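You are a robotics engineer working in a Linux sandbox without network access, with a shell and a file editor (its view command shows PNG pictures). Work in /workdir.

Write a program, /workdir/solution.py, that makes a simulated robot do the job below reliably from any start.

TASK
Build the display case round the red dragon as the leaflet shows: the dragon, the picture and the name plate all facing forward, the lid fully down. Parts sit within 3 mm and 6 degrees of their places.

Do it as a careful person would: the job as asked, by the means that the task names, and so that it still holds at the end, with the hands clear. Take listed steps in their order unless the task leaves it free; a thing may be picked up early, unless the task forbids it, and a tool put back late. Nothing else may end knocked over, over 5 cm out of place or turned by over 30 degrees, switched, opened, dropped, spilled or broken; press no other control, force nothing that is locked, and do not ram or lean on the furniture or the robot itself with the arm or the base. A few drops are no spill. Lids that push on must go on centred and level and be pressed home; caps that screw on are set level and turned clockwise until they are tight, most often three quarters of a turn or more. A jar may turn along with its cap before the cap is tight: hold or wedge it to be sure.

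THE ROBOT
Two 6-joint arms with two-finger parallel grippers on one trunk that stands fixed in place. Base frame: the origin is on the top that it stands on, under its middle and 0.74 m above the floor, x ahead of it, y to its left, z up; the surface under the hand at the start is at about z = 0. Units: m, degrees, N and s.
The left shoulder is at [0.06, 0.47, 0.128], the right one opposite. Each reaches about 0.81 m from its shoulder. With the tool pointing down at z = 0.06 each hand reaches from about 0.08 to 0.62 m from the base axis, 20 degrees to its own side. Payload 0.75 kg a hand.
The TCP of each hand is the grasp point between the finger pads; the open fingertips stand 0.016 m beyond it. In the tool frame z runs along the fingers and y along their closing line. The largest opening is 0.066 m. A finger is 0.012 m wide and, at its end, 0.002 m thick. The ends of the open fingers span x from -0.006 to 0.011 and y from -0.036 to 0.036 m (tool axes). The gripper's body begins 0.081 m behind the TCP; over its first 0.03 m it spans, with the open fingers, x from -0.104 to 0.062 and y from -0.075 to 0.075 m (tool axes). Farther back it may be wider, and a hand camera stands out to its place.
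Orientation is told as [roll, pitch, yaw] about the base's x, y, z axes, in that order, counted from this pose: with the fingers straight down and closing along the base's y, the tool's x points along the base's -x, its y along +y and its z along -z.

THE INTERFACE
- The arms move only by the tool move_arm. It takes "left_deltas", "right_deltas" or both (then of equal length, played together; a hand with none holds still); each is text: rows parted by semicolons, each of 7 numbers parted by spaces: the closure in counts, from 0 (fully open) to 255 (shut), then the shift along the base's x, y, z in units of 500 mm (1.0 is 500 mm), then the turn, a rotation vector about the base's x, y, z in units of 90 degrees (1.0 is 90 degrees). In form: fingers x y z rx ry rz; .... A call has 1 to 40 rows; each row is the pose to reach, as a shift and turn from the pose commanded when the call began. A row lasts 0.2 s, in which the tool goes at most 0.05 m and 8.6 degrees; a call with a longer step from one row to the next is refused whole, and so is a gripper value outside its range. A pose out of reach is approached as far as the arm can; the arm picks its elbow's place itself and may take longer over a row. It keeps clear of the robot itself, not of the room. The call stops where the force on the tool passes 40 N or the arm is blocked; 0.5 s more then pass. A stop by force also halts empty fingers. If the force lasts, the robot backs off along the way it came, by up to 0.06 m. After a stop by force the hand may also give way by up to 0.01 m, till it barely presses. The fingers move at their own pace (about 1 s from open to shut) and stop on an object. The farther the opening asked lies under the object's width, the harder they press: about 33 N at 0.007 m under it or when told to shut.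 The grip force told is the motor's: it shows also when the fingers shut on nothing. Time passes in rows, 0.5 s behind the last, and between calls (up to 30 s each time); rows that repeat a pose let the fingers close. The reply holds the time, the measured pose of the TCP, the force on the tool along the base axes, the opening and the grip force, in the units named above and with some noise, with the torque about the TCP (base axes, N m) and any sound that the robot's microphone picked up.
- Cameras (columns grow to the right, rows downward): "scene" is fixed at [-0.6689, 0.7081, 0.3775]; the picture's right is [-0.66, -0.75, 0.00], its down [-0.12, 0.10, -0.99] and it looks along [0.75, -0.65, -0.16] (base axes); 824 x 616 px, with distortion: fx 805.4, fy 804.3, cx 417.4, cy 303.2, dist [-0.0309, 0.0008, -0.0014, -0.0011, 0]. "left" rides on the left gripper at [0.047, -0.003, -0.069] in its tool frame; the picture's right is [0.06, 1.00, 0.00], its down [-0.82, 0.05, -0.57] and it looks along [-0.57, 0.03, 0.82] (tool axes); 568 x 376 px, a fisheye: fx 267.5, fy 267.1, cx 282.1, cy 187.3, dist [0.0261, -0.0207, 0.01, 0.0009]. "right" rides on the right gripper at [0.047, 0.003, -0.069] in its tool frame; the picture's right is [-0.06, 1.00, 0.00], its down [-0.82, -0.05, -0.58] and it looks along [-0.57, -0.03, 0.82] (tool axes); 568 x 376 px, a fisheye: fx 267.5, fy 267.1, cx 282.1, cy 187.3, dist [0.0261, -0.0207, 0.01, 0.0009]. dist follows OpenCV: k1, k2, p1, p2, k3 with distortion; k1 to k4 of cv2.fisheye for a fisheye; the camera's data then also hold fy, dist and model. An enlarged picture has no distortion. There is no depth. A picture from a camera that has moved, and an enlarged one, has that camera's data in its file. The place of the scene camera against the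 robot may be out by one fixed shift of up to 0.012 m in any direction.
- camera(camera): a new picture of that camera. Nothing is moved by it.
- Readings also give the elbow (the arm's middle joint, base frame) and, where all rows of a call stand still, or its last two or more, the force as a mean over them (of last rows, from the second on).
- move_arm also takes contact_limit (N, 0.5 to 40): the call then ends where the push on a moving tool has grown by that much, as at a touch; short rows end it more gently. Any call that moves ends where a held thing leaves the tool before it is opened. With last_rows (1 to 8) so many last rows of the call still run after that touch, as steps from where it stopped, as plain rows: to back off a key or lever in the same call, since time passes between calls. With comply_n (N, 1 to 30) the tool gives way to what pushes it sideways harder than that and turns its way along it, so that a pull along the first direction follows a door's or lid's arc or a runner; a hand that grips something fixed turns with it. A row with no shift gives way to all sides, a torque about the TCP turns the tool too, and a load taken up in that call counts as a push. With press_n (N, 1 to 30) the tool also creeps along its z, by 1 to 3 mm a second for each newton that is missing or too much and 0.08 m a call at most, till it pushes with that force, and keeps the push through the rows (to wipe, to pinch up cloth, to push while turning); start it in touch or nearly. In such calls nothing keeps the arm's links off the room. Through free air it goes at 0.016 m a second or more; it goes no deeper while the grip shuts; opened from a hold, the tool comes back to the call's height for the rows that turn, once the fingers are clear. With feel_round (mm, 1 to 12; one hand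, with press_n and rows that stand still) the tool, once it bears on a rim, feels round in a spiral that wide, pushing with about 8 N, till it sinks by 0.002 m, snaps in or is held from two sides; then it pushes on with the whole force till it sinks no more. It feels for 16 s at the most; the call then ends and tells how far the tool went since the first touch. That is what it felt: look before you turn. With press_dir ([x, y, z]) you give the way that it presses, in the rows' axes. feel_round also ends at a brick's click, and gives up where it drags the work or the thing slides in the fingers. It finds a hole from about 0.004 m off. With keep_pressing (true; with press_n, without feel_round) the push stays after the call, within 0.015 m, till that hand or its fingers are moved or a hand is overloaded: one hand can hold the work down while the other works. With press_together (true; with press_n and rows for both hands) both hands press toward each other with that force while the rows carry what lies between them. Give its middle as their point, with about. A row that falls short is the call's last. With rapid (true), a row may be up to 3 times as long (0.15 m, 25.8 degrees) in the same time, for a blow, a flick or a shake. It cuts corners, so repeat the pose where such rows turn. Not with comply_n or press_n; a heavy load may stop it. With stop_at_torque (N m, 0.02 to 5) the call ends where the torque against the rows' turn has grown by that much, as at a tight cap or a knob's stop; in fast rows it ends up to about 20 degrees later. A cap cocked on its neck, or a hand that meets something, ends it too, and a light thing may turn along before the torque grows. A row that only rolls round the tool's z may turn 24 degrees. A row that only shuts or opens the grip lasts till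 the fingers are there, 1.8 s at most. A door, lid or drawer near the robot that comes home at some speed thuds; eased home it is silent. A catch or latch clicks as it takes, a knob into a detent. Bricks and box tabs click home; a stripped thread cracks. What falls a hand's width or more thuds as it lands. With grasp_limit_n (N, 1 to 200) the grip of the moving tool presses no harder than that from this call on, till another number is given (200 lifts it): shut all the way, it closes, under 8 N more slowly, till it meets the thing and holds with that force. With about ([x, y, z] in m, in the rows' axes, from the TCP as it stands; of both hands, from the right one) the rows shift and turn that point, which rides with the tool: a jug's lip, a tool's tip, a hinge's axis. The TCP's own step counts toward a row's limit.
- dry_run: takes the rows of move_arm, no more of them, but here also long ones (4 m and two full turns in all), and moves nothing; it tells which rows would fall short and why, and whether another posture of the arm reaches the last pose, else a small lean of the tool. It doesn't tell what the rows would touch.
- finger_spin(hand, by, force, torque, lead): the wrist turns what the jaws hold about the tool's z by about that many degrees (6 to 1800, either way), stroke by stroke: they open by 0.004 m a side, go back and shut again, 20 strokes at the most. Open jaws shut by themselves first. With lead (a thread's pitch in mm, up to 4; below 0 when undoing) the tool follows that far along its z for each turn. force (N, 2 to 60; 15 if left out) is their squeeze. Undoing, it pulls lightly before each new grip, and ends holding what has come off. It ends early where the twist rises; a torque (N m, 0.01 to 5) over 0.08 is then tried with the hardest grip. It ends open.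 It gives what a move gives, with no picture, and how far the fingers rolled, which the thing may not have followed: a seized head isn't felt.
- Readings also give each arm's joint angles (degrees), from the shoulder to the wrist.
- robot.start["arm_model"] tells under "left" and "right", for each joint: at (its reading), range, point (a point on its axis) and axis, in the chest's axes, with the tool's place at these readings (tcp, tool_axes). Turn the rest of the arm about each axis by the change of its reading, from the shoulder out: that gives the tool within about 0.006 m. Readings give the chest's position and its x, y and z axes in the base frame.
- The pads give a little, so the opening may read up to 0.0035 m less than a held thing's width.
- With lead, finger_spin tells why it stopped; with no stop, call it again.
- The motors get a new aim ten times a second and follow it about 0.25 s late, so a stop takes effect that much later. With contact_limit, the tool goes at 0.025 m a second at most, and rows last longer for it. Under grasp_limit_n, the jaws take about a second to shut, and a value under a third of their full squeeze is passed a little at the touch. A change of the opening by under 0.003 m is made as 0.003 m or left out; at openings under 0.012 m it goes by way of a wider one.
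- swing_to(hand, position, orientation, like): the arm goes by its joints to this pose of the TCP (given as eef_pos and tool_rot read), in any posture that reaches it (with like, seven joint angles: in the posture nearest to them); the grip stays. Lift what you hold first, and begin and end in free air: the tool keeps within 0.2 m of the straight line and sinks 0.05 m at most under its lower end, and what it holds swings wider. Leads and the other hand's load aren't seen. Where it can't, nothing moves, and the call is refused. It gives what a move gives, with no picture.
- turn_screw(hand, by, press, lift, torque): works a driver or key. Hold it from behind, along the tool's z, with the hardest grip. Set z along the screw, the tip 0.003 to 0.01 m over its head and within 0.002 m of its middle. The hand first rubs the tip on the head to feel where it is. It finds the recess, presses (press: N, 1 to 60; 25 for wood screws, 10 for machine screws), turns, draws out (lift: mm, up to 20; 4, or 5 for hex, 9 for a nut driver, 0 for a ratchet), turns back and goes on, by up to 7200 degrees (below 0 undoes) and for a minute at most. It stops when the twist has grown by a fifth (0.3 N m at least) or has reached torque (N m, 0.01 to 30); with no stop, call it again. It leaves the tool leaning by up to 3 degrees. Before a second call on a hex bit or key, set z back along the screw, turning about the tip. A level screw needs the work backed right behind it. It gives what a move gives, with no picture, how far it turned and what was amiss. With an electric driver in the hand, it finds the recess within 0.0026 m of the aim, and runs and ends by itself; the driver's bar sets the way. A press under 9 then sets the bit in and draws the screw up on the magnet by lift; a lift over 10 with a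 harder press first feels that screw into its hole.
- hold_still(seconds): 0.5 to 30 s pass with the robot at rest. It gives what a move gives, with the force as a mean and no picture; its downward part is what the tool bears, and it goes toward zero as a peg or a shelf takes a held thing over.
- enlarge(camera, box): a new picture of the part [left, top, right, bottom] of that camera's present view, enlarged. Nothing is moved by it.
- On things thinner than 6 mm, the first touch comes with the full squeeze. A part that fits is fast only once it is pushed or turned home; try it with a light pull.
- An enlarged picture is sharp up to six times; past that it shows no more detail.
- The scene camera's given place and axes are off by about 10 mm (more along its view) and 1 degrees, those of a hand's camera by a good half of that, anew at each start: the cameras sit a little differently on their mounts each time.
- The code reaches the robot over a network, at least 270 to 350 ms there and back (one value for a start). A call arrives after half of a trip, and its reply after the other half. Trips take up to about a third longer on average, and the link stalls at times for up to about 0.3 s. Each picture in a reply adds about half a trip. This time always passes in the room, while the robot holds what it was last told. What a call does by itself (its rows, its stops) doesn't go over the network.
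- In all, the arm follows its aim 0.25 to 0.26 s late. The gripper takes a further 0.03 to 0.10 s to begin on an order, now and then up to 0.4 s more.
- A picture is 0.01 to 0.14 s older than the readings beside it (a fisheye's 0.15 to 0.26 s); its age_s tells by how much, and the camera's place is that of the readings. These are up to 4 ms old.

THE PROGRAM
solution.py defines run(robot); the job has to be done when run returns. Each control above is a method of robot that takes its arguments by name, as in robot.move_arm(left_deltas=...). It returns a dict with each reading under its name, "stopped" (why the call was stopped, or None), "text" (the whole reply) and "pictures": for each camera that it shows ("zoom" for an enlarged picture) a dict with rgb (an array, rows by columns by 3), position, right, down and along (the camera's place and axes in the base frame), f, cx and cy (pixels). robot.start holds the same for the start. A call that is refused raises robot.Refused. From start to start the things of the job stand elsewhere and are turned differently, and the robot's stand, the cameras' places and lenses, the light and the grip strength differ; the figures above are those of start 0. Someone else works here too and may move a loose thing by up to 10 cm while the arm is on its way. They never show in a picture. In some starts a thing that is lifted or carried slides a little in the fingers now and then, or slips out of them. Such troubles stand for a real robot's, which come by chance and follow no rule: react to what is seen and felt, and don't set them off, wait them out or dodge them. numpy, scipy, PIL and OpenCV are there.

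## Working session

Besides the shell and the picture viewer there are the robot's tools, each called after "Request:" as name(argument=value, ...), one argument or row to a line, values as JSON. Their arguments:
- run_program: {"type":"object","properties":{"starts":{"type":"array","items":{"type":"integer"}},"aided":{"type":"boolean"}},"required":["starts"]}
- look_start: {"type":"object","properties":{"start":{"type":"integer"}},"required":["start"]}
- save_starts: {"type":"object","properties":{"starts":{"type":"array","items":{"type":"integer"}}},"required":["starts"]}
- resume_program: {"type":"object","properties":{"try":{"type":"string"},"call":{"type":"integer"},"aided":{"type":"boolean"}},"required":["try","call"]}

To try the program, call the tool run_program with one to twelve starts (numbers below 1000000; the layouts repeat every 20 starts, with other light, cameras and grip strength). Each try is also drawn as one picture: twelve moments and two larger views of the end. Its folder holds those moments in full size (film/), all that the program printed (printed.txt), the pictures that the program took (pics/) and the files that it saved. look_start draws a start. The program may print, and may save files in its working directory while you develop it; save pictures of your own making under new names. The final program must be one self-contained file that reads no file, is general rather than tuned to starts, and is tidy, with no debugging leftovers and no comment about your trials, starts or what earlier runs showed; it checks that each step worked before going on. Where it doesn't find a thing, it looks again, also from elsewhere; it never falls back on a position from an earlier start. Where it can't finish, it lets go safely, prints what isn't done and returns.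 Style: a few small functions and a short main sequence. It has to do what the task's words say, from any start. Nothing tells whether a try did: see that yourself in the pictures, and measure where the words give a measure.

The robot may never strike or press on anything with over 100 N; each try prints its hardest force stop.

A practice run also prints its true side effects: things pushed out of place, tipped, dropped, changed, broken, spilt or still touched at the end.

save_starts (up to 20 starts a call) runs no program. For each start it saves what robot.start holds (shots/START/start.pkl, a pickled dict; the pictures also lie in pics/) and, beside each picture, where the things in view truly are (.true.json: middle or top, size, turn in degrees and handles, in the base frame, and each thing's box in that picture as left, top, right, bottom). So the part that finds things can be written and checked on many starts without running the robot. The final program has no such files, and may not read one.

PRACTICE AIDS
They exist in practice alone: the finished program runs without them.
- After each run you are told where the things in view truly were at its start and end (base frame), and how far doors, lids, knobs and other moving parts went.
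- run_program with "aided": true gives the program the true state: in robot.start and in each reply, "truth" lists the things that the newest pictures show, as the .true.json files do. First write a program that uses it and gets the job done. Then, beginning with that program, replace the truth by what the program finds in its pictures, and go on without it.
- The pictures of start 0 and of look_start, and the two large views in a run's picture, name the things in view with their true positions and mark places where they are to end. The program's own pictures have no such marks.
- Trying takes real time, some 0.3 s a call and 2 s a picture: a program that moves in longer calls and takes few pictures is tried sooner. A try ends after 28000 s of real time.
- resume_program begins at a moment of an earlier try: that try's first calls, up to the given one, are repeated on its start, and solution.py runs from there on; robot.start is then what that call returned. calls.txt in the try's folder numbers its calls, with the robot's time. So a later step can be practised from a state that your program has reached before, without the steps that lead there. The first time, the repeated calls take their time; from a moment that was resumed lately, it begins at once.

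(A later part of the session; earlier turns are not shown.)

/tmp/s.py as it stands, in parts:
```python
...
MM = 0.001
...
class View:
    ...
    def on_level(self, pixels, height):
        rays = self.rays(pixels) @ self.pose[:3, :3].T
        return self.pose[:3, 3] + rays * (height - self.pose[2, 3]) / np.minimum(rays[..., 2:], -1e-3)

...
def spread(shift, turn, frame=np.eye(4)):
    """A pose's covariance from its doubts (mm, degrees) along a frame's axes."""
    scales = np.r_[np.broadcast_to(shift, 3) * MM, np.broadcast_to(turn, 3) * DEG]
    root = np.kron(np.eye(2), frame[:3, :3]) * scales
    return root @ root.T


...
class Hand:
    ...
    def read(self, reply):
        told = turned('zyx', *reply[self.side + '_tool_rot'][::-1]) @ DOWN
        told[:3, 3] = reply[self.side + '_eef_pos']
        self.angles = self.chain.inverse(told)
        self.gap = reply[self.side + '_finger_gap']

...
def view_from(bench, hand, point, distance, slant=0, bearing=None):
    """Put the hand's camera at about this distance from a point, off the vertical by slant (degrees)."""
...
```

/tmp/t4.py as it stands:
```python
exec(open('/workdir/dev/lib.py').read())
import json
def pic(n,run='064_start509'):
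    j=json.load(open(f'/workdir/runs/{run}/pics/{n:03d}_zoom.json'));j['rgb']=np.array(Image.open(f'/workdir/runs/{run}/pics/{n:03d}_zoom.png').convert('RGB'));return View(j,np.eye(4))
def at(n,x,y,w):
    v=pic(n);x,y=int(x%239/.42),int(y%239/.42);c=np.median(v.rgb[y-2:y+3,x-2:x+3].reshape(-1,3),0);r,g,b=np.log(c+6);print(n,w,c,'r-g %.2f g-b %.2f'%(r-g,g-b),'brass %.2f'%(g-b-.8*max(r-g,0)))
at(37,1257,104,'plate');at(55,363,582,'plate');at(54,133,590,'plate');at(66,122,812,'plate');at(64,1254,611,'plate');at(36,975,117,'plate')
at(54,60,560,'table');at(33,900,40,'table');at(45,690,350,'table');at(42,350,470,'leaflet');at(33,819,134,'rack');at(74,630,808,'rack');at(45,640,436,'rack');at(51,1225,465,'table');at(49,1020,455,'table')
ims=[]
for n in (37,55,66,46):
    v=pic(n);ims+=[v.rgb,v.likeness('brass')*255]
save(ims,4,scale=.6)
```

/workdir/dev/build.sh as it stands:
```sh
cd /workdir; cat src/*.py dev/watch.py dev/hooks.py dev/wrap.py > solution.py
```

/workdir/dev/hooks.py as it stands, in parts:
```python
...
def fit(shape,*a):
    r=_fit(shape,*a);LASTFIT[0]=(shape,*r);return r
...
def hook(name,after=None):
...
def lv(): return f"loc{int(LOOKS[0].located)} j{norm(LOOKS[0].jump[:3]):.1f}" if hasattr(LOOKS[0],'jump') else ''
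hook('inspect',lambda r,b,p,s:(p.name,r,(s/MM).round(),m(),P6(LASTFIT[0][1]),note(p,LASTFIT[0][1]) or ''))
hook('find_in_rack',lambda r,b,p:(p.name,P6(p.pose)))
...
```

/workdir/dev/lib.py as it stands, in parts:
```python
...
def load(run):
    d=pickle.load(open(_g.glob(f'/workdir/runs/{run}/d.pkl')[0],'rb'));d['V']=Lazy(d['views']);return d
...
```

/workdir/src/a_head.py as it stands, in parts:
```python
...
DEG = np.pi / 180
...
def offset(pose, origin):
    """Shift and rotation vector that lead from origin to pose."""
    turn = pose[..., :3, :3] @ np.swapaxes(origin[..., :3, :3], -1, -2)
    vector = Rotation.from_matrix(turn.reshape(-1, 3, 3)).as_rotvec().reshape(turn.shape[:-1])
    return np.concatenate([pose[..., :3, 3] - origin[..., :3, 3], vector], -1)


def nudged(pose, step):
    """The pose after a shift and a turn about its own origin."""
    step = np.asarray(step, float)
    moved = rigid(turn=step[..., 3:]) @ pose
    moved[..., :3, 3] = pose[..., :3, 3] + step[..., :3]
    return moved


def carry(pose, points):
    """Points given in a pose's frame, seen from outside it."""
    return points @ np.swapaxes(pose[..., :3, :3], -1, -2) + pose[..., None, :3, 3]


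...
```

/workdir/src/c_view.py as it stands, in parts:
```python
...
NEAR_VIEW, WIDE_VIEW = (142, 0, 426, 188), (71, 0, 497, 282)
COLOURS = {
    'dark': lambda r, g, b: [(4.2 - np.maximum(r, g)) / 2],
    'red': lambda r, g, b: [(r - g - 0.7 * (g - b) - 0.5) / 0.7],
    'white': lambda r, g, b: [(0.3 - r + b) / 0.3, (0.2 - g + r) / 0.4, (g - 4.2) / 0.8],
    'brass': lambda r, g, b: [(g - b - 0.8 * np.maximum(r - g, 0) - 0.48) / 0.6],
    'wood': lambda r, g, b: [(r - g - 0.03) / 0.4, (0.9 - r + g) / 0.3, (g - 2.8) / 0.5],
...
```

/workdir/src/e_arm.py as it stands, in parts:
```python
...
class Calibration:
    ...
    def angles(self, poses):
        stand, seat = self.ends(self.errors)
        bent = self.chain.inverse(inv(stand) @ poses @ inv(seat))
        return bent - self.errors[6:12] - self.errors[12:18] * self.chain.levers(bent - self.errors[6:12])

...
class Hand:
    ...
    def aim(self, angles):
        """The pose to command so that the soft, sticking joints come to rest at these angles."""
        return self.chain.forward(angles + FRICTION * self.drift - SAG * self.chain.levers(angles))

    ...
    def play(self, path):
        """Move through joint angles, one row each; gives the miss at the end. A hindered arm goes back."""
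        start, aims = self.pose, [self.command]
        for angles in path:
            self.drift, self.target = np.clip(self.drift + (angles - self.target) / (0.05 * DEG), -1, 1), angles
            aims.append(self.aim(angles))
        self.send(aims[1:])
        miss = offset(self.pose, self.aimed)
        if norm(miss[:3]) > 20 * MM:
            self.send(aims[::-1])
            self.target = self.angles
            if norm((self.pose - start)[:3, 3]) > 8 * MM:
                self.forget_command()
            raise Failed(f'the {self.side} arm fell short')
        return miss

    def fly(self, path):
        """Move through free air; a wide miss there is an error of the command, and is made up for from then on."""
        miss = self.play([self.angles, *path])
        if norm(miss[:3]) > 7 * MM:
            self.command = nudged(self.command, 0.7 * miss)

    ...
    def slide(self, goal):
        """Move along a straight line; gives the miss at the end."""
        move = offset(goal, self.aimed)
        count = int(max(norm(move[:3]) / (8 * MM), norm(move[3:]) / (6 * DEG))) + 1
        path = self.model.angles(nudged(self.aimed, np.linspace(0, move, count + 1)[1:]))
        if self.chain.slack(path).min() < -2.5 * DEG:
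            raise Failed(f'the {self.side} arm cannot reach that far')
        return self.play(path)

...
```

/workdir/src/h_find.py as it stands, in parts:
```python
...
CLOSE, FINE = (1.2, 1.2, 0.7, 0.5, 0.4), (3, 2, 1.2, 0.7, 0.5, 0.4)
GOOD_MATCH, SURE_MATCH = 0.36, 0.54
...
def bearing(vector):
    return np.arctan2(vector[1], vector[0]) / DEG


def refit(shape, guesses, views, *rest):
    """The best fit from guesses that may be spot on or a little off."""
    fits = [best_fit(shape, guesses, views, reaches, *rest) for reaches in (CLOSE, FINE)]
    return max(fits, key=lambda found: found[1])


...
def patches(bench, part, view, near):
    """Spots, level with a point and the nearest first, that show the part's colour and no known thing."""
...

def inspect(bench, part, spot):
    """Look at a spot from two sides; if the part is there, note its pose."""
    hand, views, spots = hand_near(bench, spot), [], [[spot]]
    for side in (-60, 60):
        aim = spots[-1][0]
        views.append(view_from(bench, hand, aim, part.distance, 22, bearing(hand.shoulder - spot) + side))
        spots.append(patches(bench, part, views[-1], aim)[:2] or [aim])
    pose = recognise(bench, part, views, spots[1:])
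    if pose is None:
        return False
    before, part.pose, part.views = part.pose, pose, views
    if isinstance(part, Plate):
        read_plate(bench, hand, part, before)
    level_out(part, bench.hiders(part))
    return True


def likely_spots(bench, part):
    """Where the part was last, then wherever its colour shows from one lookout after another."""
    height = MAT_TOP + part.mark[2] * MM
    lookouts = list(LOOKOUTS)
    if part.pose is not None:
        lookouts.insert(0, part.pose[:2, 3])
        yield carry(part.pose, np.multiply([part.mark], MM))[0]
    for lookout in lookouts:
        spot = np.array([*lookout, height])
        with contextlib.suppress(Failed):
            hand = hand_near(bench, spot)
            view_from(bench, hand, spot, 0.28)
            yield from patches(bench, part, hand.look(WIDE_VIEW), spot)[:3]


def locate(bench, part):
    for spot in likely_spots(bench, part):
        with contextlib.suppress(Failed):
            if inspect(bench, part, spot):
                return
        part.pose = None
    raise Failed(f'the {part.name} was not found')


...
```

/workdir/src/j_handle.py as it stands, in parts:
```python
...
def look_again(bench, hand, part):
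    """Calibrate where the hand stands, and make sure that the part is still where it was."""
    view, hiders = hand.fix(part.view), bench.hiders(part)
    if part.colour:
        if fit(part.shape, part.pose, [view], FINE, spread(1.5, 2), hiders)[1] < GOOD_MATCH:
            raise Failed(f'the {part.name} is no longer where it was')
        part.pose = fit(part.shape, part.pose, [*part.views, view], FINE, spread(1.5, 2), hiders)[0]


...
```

View /tmp/a.png

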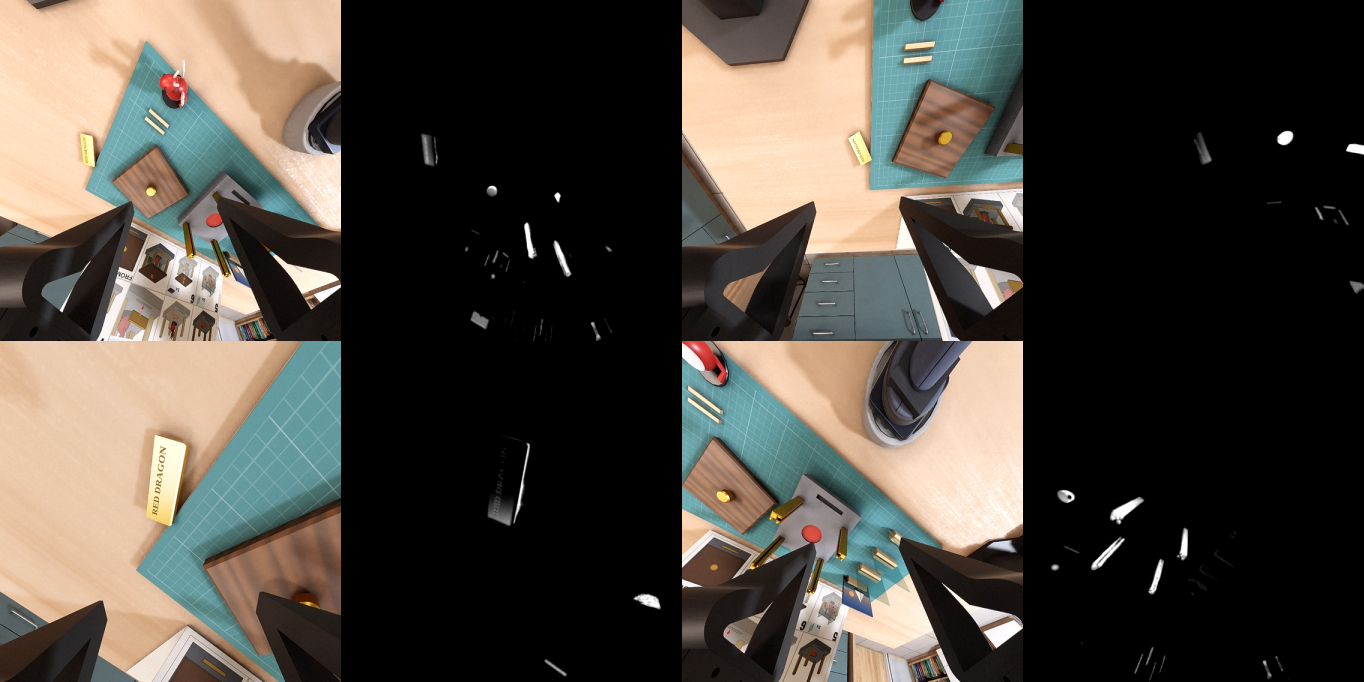

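```bash
cd /workdir; cat > dev/brass.py <<'E'
exec(open('/workdir/dev/lib.py').read())
seen={}
for f in sorted(_g.glob('/workdir/runs/0[2-6]*/d.pkl')): seen[f.split('start')[1]]=f
edges=np.log(np.array([150,180,200,215,230,242,250,256])+6);out=[]
for f in seen.values():
    r=f.split('/')[-2]
    try: d=load(r)
    except Exception: continue
    A={'table':[],'rack':[],'plate':[]}
    for k,i in enumerate(d['views'][:32]):
        if k<10 or i.get('tag') not in('inspect','locate') or 'tool' not in i: continue
        v=d['V'][k];R,G,B=np.moveaxis(v.log,-1,0);Y=G-B-.8*np.maximum(R-G,0)
        px=np.stack(np.meshgrid(np.arange(0,R.shape[1],2),np.arange(0,R.shape[0],2)),-1).reshape(-1,2);s=v.on_level(px,.01)/MM
        T=[t for t in i['truth'] if 'plate' in t['name']]
        gy=np.c_[G[px[:,1],px[:,0]],Y[px[:,1],px[:,0]]]
        if not T: continue
        far=norm(s[:,:2]-(T[0]['centre']-d['B'])[:2]/MM,axis=1)>55
        A['table'].append(gy[far&((s[:,0]<-150)|(s[:,1]<-300))&(s[:,0]>-300)&(s[:,0]<130)&(s[:,1]>-420)&(s[:,1]<-80)])
        A['rack'].append(gy[far&(abs(s[:,0]+70)<14)&(abs(s[:,1]+225)<24)])
    row=[]
    for n in ('table','rack'):
        a=np.vstack(A[n]+[np.zeros((0,2))]);b=np.digitize(a[:,0],edges)
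        row.append([np.sort(a[b==j,1])[-30] if (b==j).sum()>60 else np.nan for j in range(1,len(edges))])
    out.append(row)
out=np.array(out);print(len(out),np.exp(edges)-6)
for j,n in enumerate(('table','rack')):
    print(n,np.isfinite(out[:,j]).sum(0));print(np.nanpercentile(out[:,j],[50,90,100],axis=0))
E
OMP_NUM_THREADS=1 timeout 560 python dev/brass.py
```

```text
55 [150. 180. 200. 215. 230. 242. 250. 256.]
table [54 48 26 16  7  2  1]
[[0.13 0.11 0.07 0.06 0.04 0.09 0.04]
 [0.16 0.14 0.12 0.11 0.13 0.14 0.04]
 [0.2  0.15 0.13 0.14 0.15 0.15 0.04]]
rack [45 37 18  8  2  0  0]
[[0.22 0.22 0.19 0.18 0.15  nan  nan]
 [0.26 0.25 0.25 0.22 0.18  nan  nan]
 [0.32 0.27 0.26 0.25 0.19  nan  nan]]
numpy/lib/_nanfunctions_impl.py:1617: RuntimeWarning: All-NaN slice encountered
  return fnb._ureduce(a,
```

```bash
cd /workdir && python - <<'E'
def sub(f,a,b):
    s=open(f).read();assert s.count(a)==1,(f,a);open(f,'w').write(s.replace(a,b))
sub('src/a_head.py','''def carry(pose, points):''','''def strides(start, end, shift, turn):
    """Poses on the straight way from start to end, no farther apart than a shift and a turn."""
    move = offset(end, start)
    count = int(max(norm(move[:3]) / shift, norm(move[3:]) / turn)) + 1
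    return nudged(start, np.linspace(0, move, count + 1)[1:])


def carry(pose, points):''')
sub('src/e_arm.py',"            aims.append(self.aim(angles))\n","            aims.extend(strides(aims[-1], self.aim(angles), 49 * MM, 8.4 * DEG))\n")
sub('src/e_arm.py',"self.play([self.angles, *path])","self.play(path)")
sub('src/e_arm.py','''        move = offset(goal, self.aimed)
        count = int(max(norm(move[:3]) / (8 * MM), norm(move[3:]) / (6 * DEG))) + 1
        path = self.model.angles(nudged(self.aimed, np.linspace(0, move, count + 1)[1:]))
''','''        path = self.model.angles(strides(self.aimed, goal, 8 * MM, 6 * DEG))
''')
sub('src/c_view.py',"""COLOURS = {
""","""# Margins by which the logarithms of red, green and blue pass for a colour; brass pales where it glares.
COLOURS = {
""")
sub('src/c_view.py',"[(g - b - 0.8 * np.maximum(r - g, 0) - 0.48) / 0.6]","[(g - b - 0.8 * np.maximum(r - g, 0)) / np.clip(1.6 * (5.67 - g), 0.2, 0.6) - 0.8]")
sub('src/h_find.py','def inspect(bench, part, spot):','def inspect(bench, part, spot, slant):')
sub('src/h_find.py','''part.distance, 22, bearing(hand.shoulder - spot) + side))
        spots.append(patches(bench, part, views[-1], aim)[:2] or [aim])
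''','''part.distance, slant, bearing(hand.shoulder - spot) + side))
        near = [patch for patch in patches(bench, part, views[-1], aim) if norm(patch - aim) < 70 * MM]
        spots.append(near[:2] or [aim])
''')
sub('src/h_find.py','def likely_spots(bench, part):','def likely_spots(bench, part, slant):')
sub('src/h_find.py','view_from(bench, hand, spot, 0.28)','view_from(bench, hand, spot, 0.28, slant)')
sub('src/h_find.py','''    for spot in likely_spots(bench, part):
        with contextlib.suppress(Failed):
            if inspect(bench, part, spot):
                return
        part.pose = None
''','''    """Find a part from above or, failing that, at a slant, where the light falls differently."""
    for slant in (0, 18):
        for spot in likely_spots(bench, part, slant):
            with contextlib.suppress(Failed):
                if inspect(bench, part, spot, slant + 22):
                    return
            part.pose = None
''')
sub('src/j_handle.py',"if fit(part.shape, part.pose, [view], FINE, spread(1.5, 2), hiders)[1] < GOOD_MATCH:","if refit(part.shape, [part.pose], [view], spread(1.5, 2), hiders)[1] < GOOD_MATCH:")
sub('src/j_handle.py',"part.pose = fit(part.shape, part.pose, [*part.views, view], FINE, spread(1.5, 2), hiders)[0]","part.pose = refit(part.shape, [part.pose], [*part.views, view], spread(1.5, 2), hiders)[0]")
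sub('dev/hooks.py',"hook('inspect',lambda r,b,p,s:","hook('inspect',lambda r,b,p,s,*_:")
E
sed -i 's/for n in (37,55,66,46)/for n in (37,55,66,46,36,33)/; s/save(ims,4,scale=.6)/save(ims,4,scale=.55);print(v.likeness("brass").dtype)/' /tmp/t4.py; python /tmp/t4.py | tail -1; cat src/*.py | awk 'length>120'
```

```text
float32
```

View /tmp/a.png

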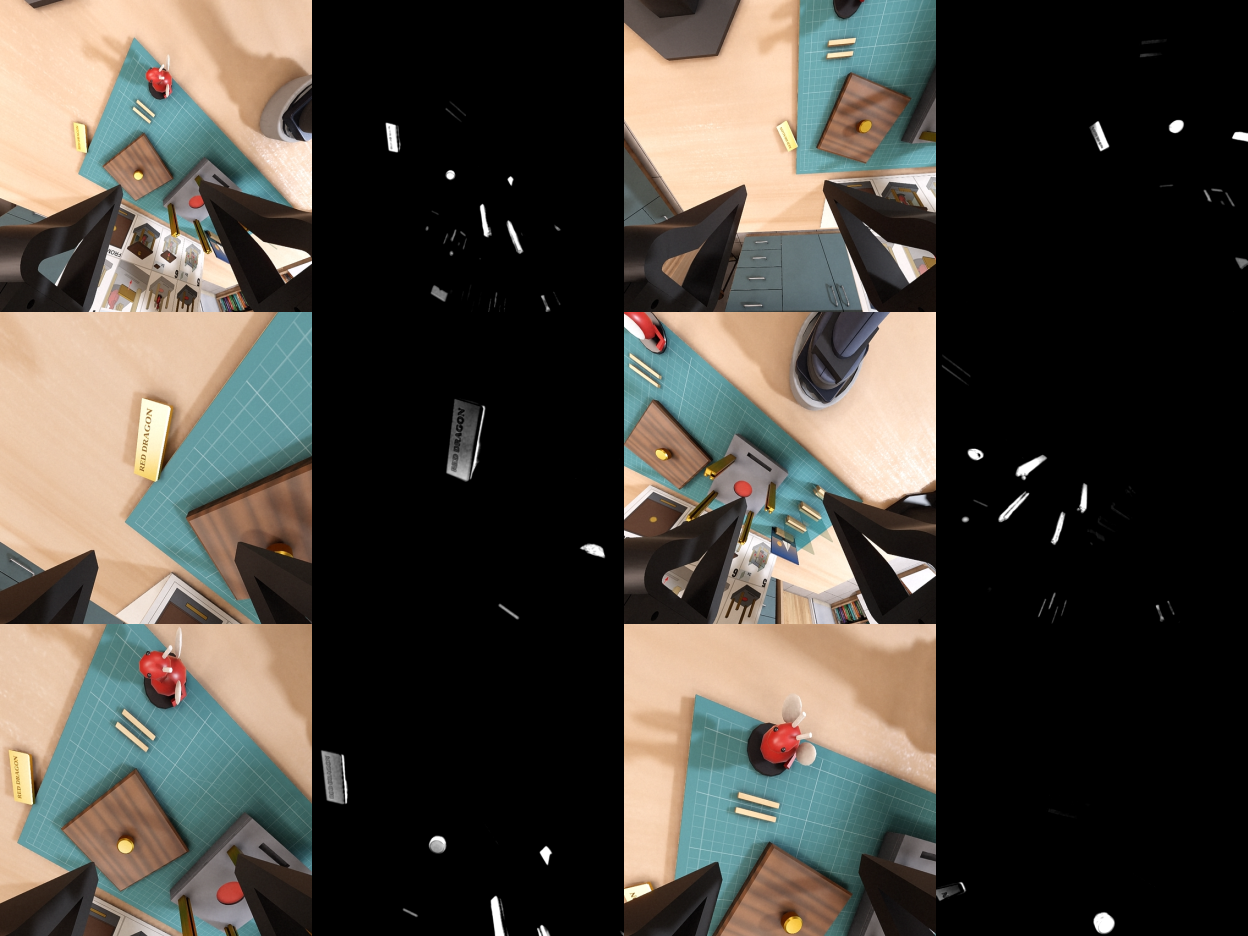

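```bash
cd /workdir && ls && wc -l src/*.py && diff <(cat src/*.py) bak/final_D.py | head -200
```

```text
bak
dev
pics
runs
shots
solution.py
src
start0
Run 029: 8/8 aided (4,23,24,11,6,8,13,14). Next: tidy + unaided final
solution.py = final build A (cat src). Run 030: first unaided (100,101,102,105,107,109,112,115,116,119)
Run 030 (final A unaided): 9/10; 105 failed (plate: 3 slips, looped through stopovers until tries ran out)
Run 031: 105 aided dev build OK (not deterministic); right pane put-back + retry worked
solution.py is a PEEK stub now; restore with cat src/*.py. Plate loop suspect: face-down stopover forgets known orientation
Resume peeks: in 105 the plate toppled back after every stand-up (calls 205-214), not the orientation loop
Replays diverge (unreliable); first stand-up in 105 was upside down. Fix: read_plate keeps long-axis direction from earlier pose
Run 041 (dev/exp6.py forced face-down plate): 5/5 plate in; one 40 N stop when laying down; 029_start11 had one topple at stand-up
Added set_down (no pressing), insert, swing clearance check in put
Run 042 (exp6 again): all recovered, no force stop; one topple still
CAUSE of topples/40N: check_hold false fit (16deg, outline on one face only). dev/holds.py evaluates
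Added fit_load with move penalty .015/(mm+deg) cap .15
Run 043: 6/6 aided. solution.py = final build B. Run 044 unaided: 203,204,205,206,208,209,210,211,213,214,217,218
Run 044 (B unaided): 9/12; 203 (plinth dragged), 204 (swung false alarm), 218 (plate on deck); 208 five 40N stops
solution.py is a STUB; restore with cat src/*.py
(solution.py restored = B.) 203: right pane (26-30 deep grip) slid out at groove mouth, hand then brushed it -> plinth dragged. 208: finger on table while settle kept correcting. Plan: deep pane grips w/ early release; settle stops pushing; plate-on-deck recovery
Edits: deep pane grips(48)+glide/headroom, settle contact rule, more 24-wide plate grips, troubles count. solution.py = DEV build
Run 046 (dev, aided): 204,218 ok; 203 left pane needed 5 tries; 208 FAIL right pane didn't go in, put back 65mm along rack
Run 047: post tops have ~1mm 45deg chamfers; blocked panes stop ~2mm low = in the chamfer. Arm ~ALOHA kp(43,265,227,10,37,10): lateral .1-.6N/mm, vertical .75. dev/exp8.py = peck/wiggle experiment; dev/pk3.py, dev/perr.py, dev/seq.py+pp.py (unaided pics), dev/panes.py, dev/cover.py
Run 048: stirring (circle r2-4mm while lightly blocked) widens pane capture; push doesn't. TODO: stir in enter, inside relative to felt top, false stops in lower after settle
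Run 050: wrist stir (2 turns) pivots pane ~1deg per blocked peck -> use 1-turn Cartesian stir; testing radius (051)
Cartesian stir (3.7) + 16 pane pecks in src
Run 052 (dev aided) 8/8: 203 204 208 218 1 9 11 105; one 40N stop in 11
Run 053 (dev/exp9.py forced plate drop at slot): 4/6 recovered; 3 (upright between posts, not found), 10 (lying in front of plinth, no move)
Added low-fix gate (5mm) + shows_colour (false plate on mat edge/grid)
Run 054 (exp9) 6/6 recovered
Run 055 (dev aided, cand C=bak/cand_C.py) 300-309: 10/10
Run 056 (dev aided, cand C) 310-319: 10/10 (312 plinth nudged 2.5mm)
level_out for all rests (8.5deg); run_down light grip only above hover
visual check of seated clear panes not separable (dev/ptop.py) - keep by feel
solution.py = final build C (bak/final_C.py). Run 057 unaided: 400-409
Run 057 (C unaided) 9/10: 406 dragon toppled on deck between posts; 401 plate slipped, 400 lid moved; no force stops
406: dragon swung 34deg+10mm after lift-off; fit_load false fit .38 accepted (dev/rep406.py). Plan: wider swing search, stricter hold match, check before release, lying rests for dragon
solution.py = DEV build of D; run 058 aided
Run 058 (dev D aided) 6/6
   86 src/a_head.py
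   50 src/b_world.py
  151 src/c_view.py
  140 src/d_fit.py
  266 src/e_arm.py
  151 src/f_plan.py
  128 src/g_parts.py
  219 src/h_find.py
   73 src/i_grasp.py
  193 src/j_handle.py
   67 src/k_main.py
 1524 total
66,72d65
< def strides(start, end, shift, turn):
<     """Poses on the straight way from start to end, no farther apart than a shift and a turn."""
<     move = offset(end, start)
<     count = int(max(norm(move[:3]) / shift, norm(move[3:]) / turn)) + 1
<     return nudged(start, np.linspace(0, move, count + 1)[1:])
< 
< 
140d132
< # Margins by which the logarithms of red, green and blue pass for a colour; brass pales where it glares.
145c137
<     'brass': lambda r, g, b: [(g - b - 0.8 * np.maximum(r - g, 0)) / np.clip(1.6 * (5.67 - g), 0.2, 0.6) - 0.8],
---
>     'brass': lambda r, g, b: [(g - b - 0.8 * np.maximum(r - g, 0) - 0.48) / 0.6],
605c597
<             aims.extend(strides(aims[-1], self.aim(angles), 49 * MM, 8.4 * DEG))
---
>             aims.append(self.aim(angles))
618c610
<         miss = self.play(path)
---
>         miss = self.play([self.angles, *path])
636c628,630
<         path = self.model.angles(strides(self.aimed, goal, 8 * MM, 6 * DEG))
---
>         move = offset(goal, self.aimed)
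>         count = int(max(norm(move[:3]) / (8 * MM), norm(move[3:]) / (6 * DEG))) + 1
>         path = self.model.angles(nudged(self.aimed, np.linspace(0, move, count + 1)[1:]))
1096c1090
< def inspect(bench, part, spot, slant):
---
> def inspect(bench, part, spot):
1101,1103c1095,1096
<         views.append(view_from(bench, hand, aim, part.distance, slant, bearing(hand.shoulder - spot) + side))
<         near = [patch for patch in patches(bench, part, views[-1], aim) if norm(patch - aim) < 70 * MM]
<         spots.append(near[:2] or [aim])
---
>         views.append(view_from(bench, hand, aim, part.distance, 22, bearing(hand.shoulder - spot) + side))
>         spots.append(patches(bench, part, views[-1], aim)[:2] or [aim])
1114c1107
< def likely_spots(bench, part, slant):
---
> def likely_spots(bench, part):
1125c1118
<             view_from(bench, hand, spot, 0.28, slant)
---
>             view_from(bench, hand, spot, 0.28)
1130,1136c1123,1127
<     """Find a part from above or, failing that, at a slant, where the light falls differently."""
<     for slant in (0, 18):
<         for spot in likely_spots(bench, part, slant):
<             with contextlib.suppress(Failed):
<                 if inspect(bench, part, spot, slant + 22):
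<                     return
<             part.pose = None
---
>     for spot in likely_spots(bench, part):
>         with contextlib.suppress(Failed):
>             if inspect(bench, part, spot):
>                 return
>         part.pose = None
1271c1262
<         if refit(part.shape, [part.pose], [view], spread(1.5, 2), hiders)[1] < GOOD_MATCH:
---
>         if fit(part.shape, part.pose, [view], FINE, spread(1.5, 2), hiders)[1] < GOOD_MATCH:
1273c1264
<         part.pose = refit(part.shape, [part.pose], [*part.views, view], spread(1.5, 2), hiders)[0]
---
>         part.pose = fit(part.shape, part.pose, [*part.views, view], FINE, spread(1.5, 2), hiders)[0]
```

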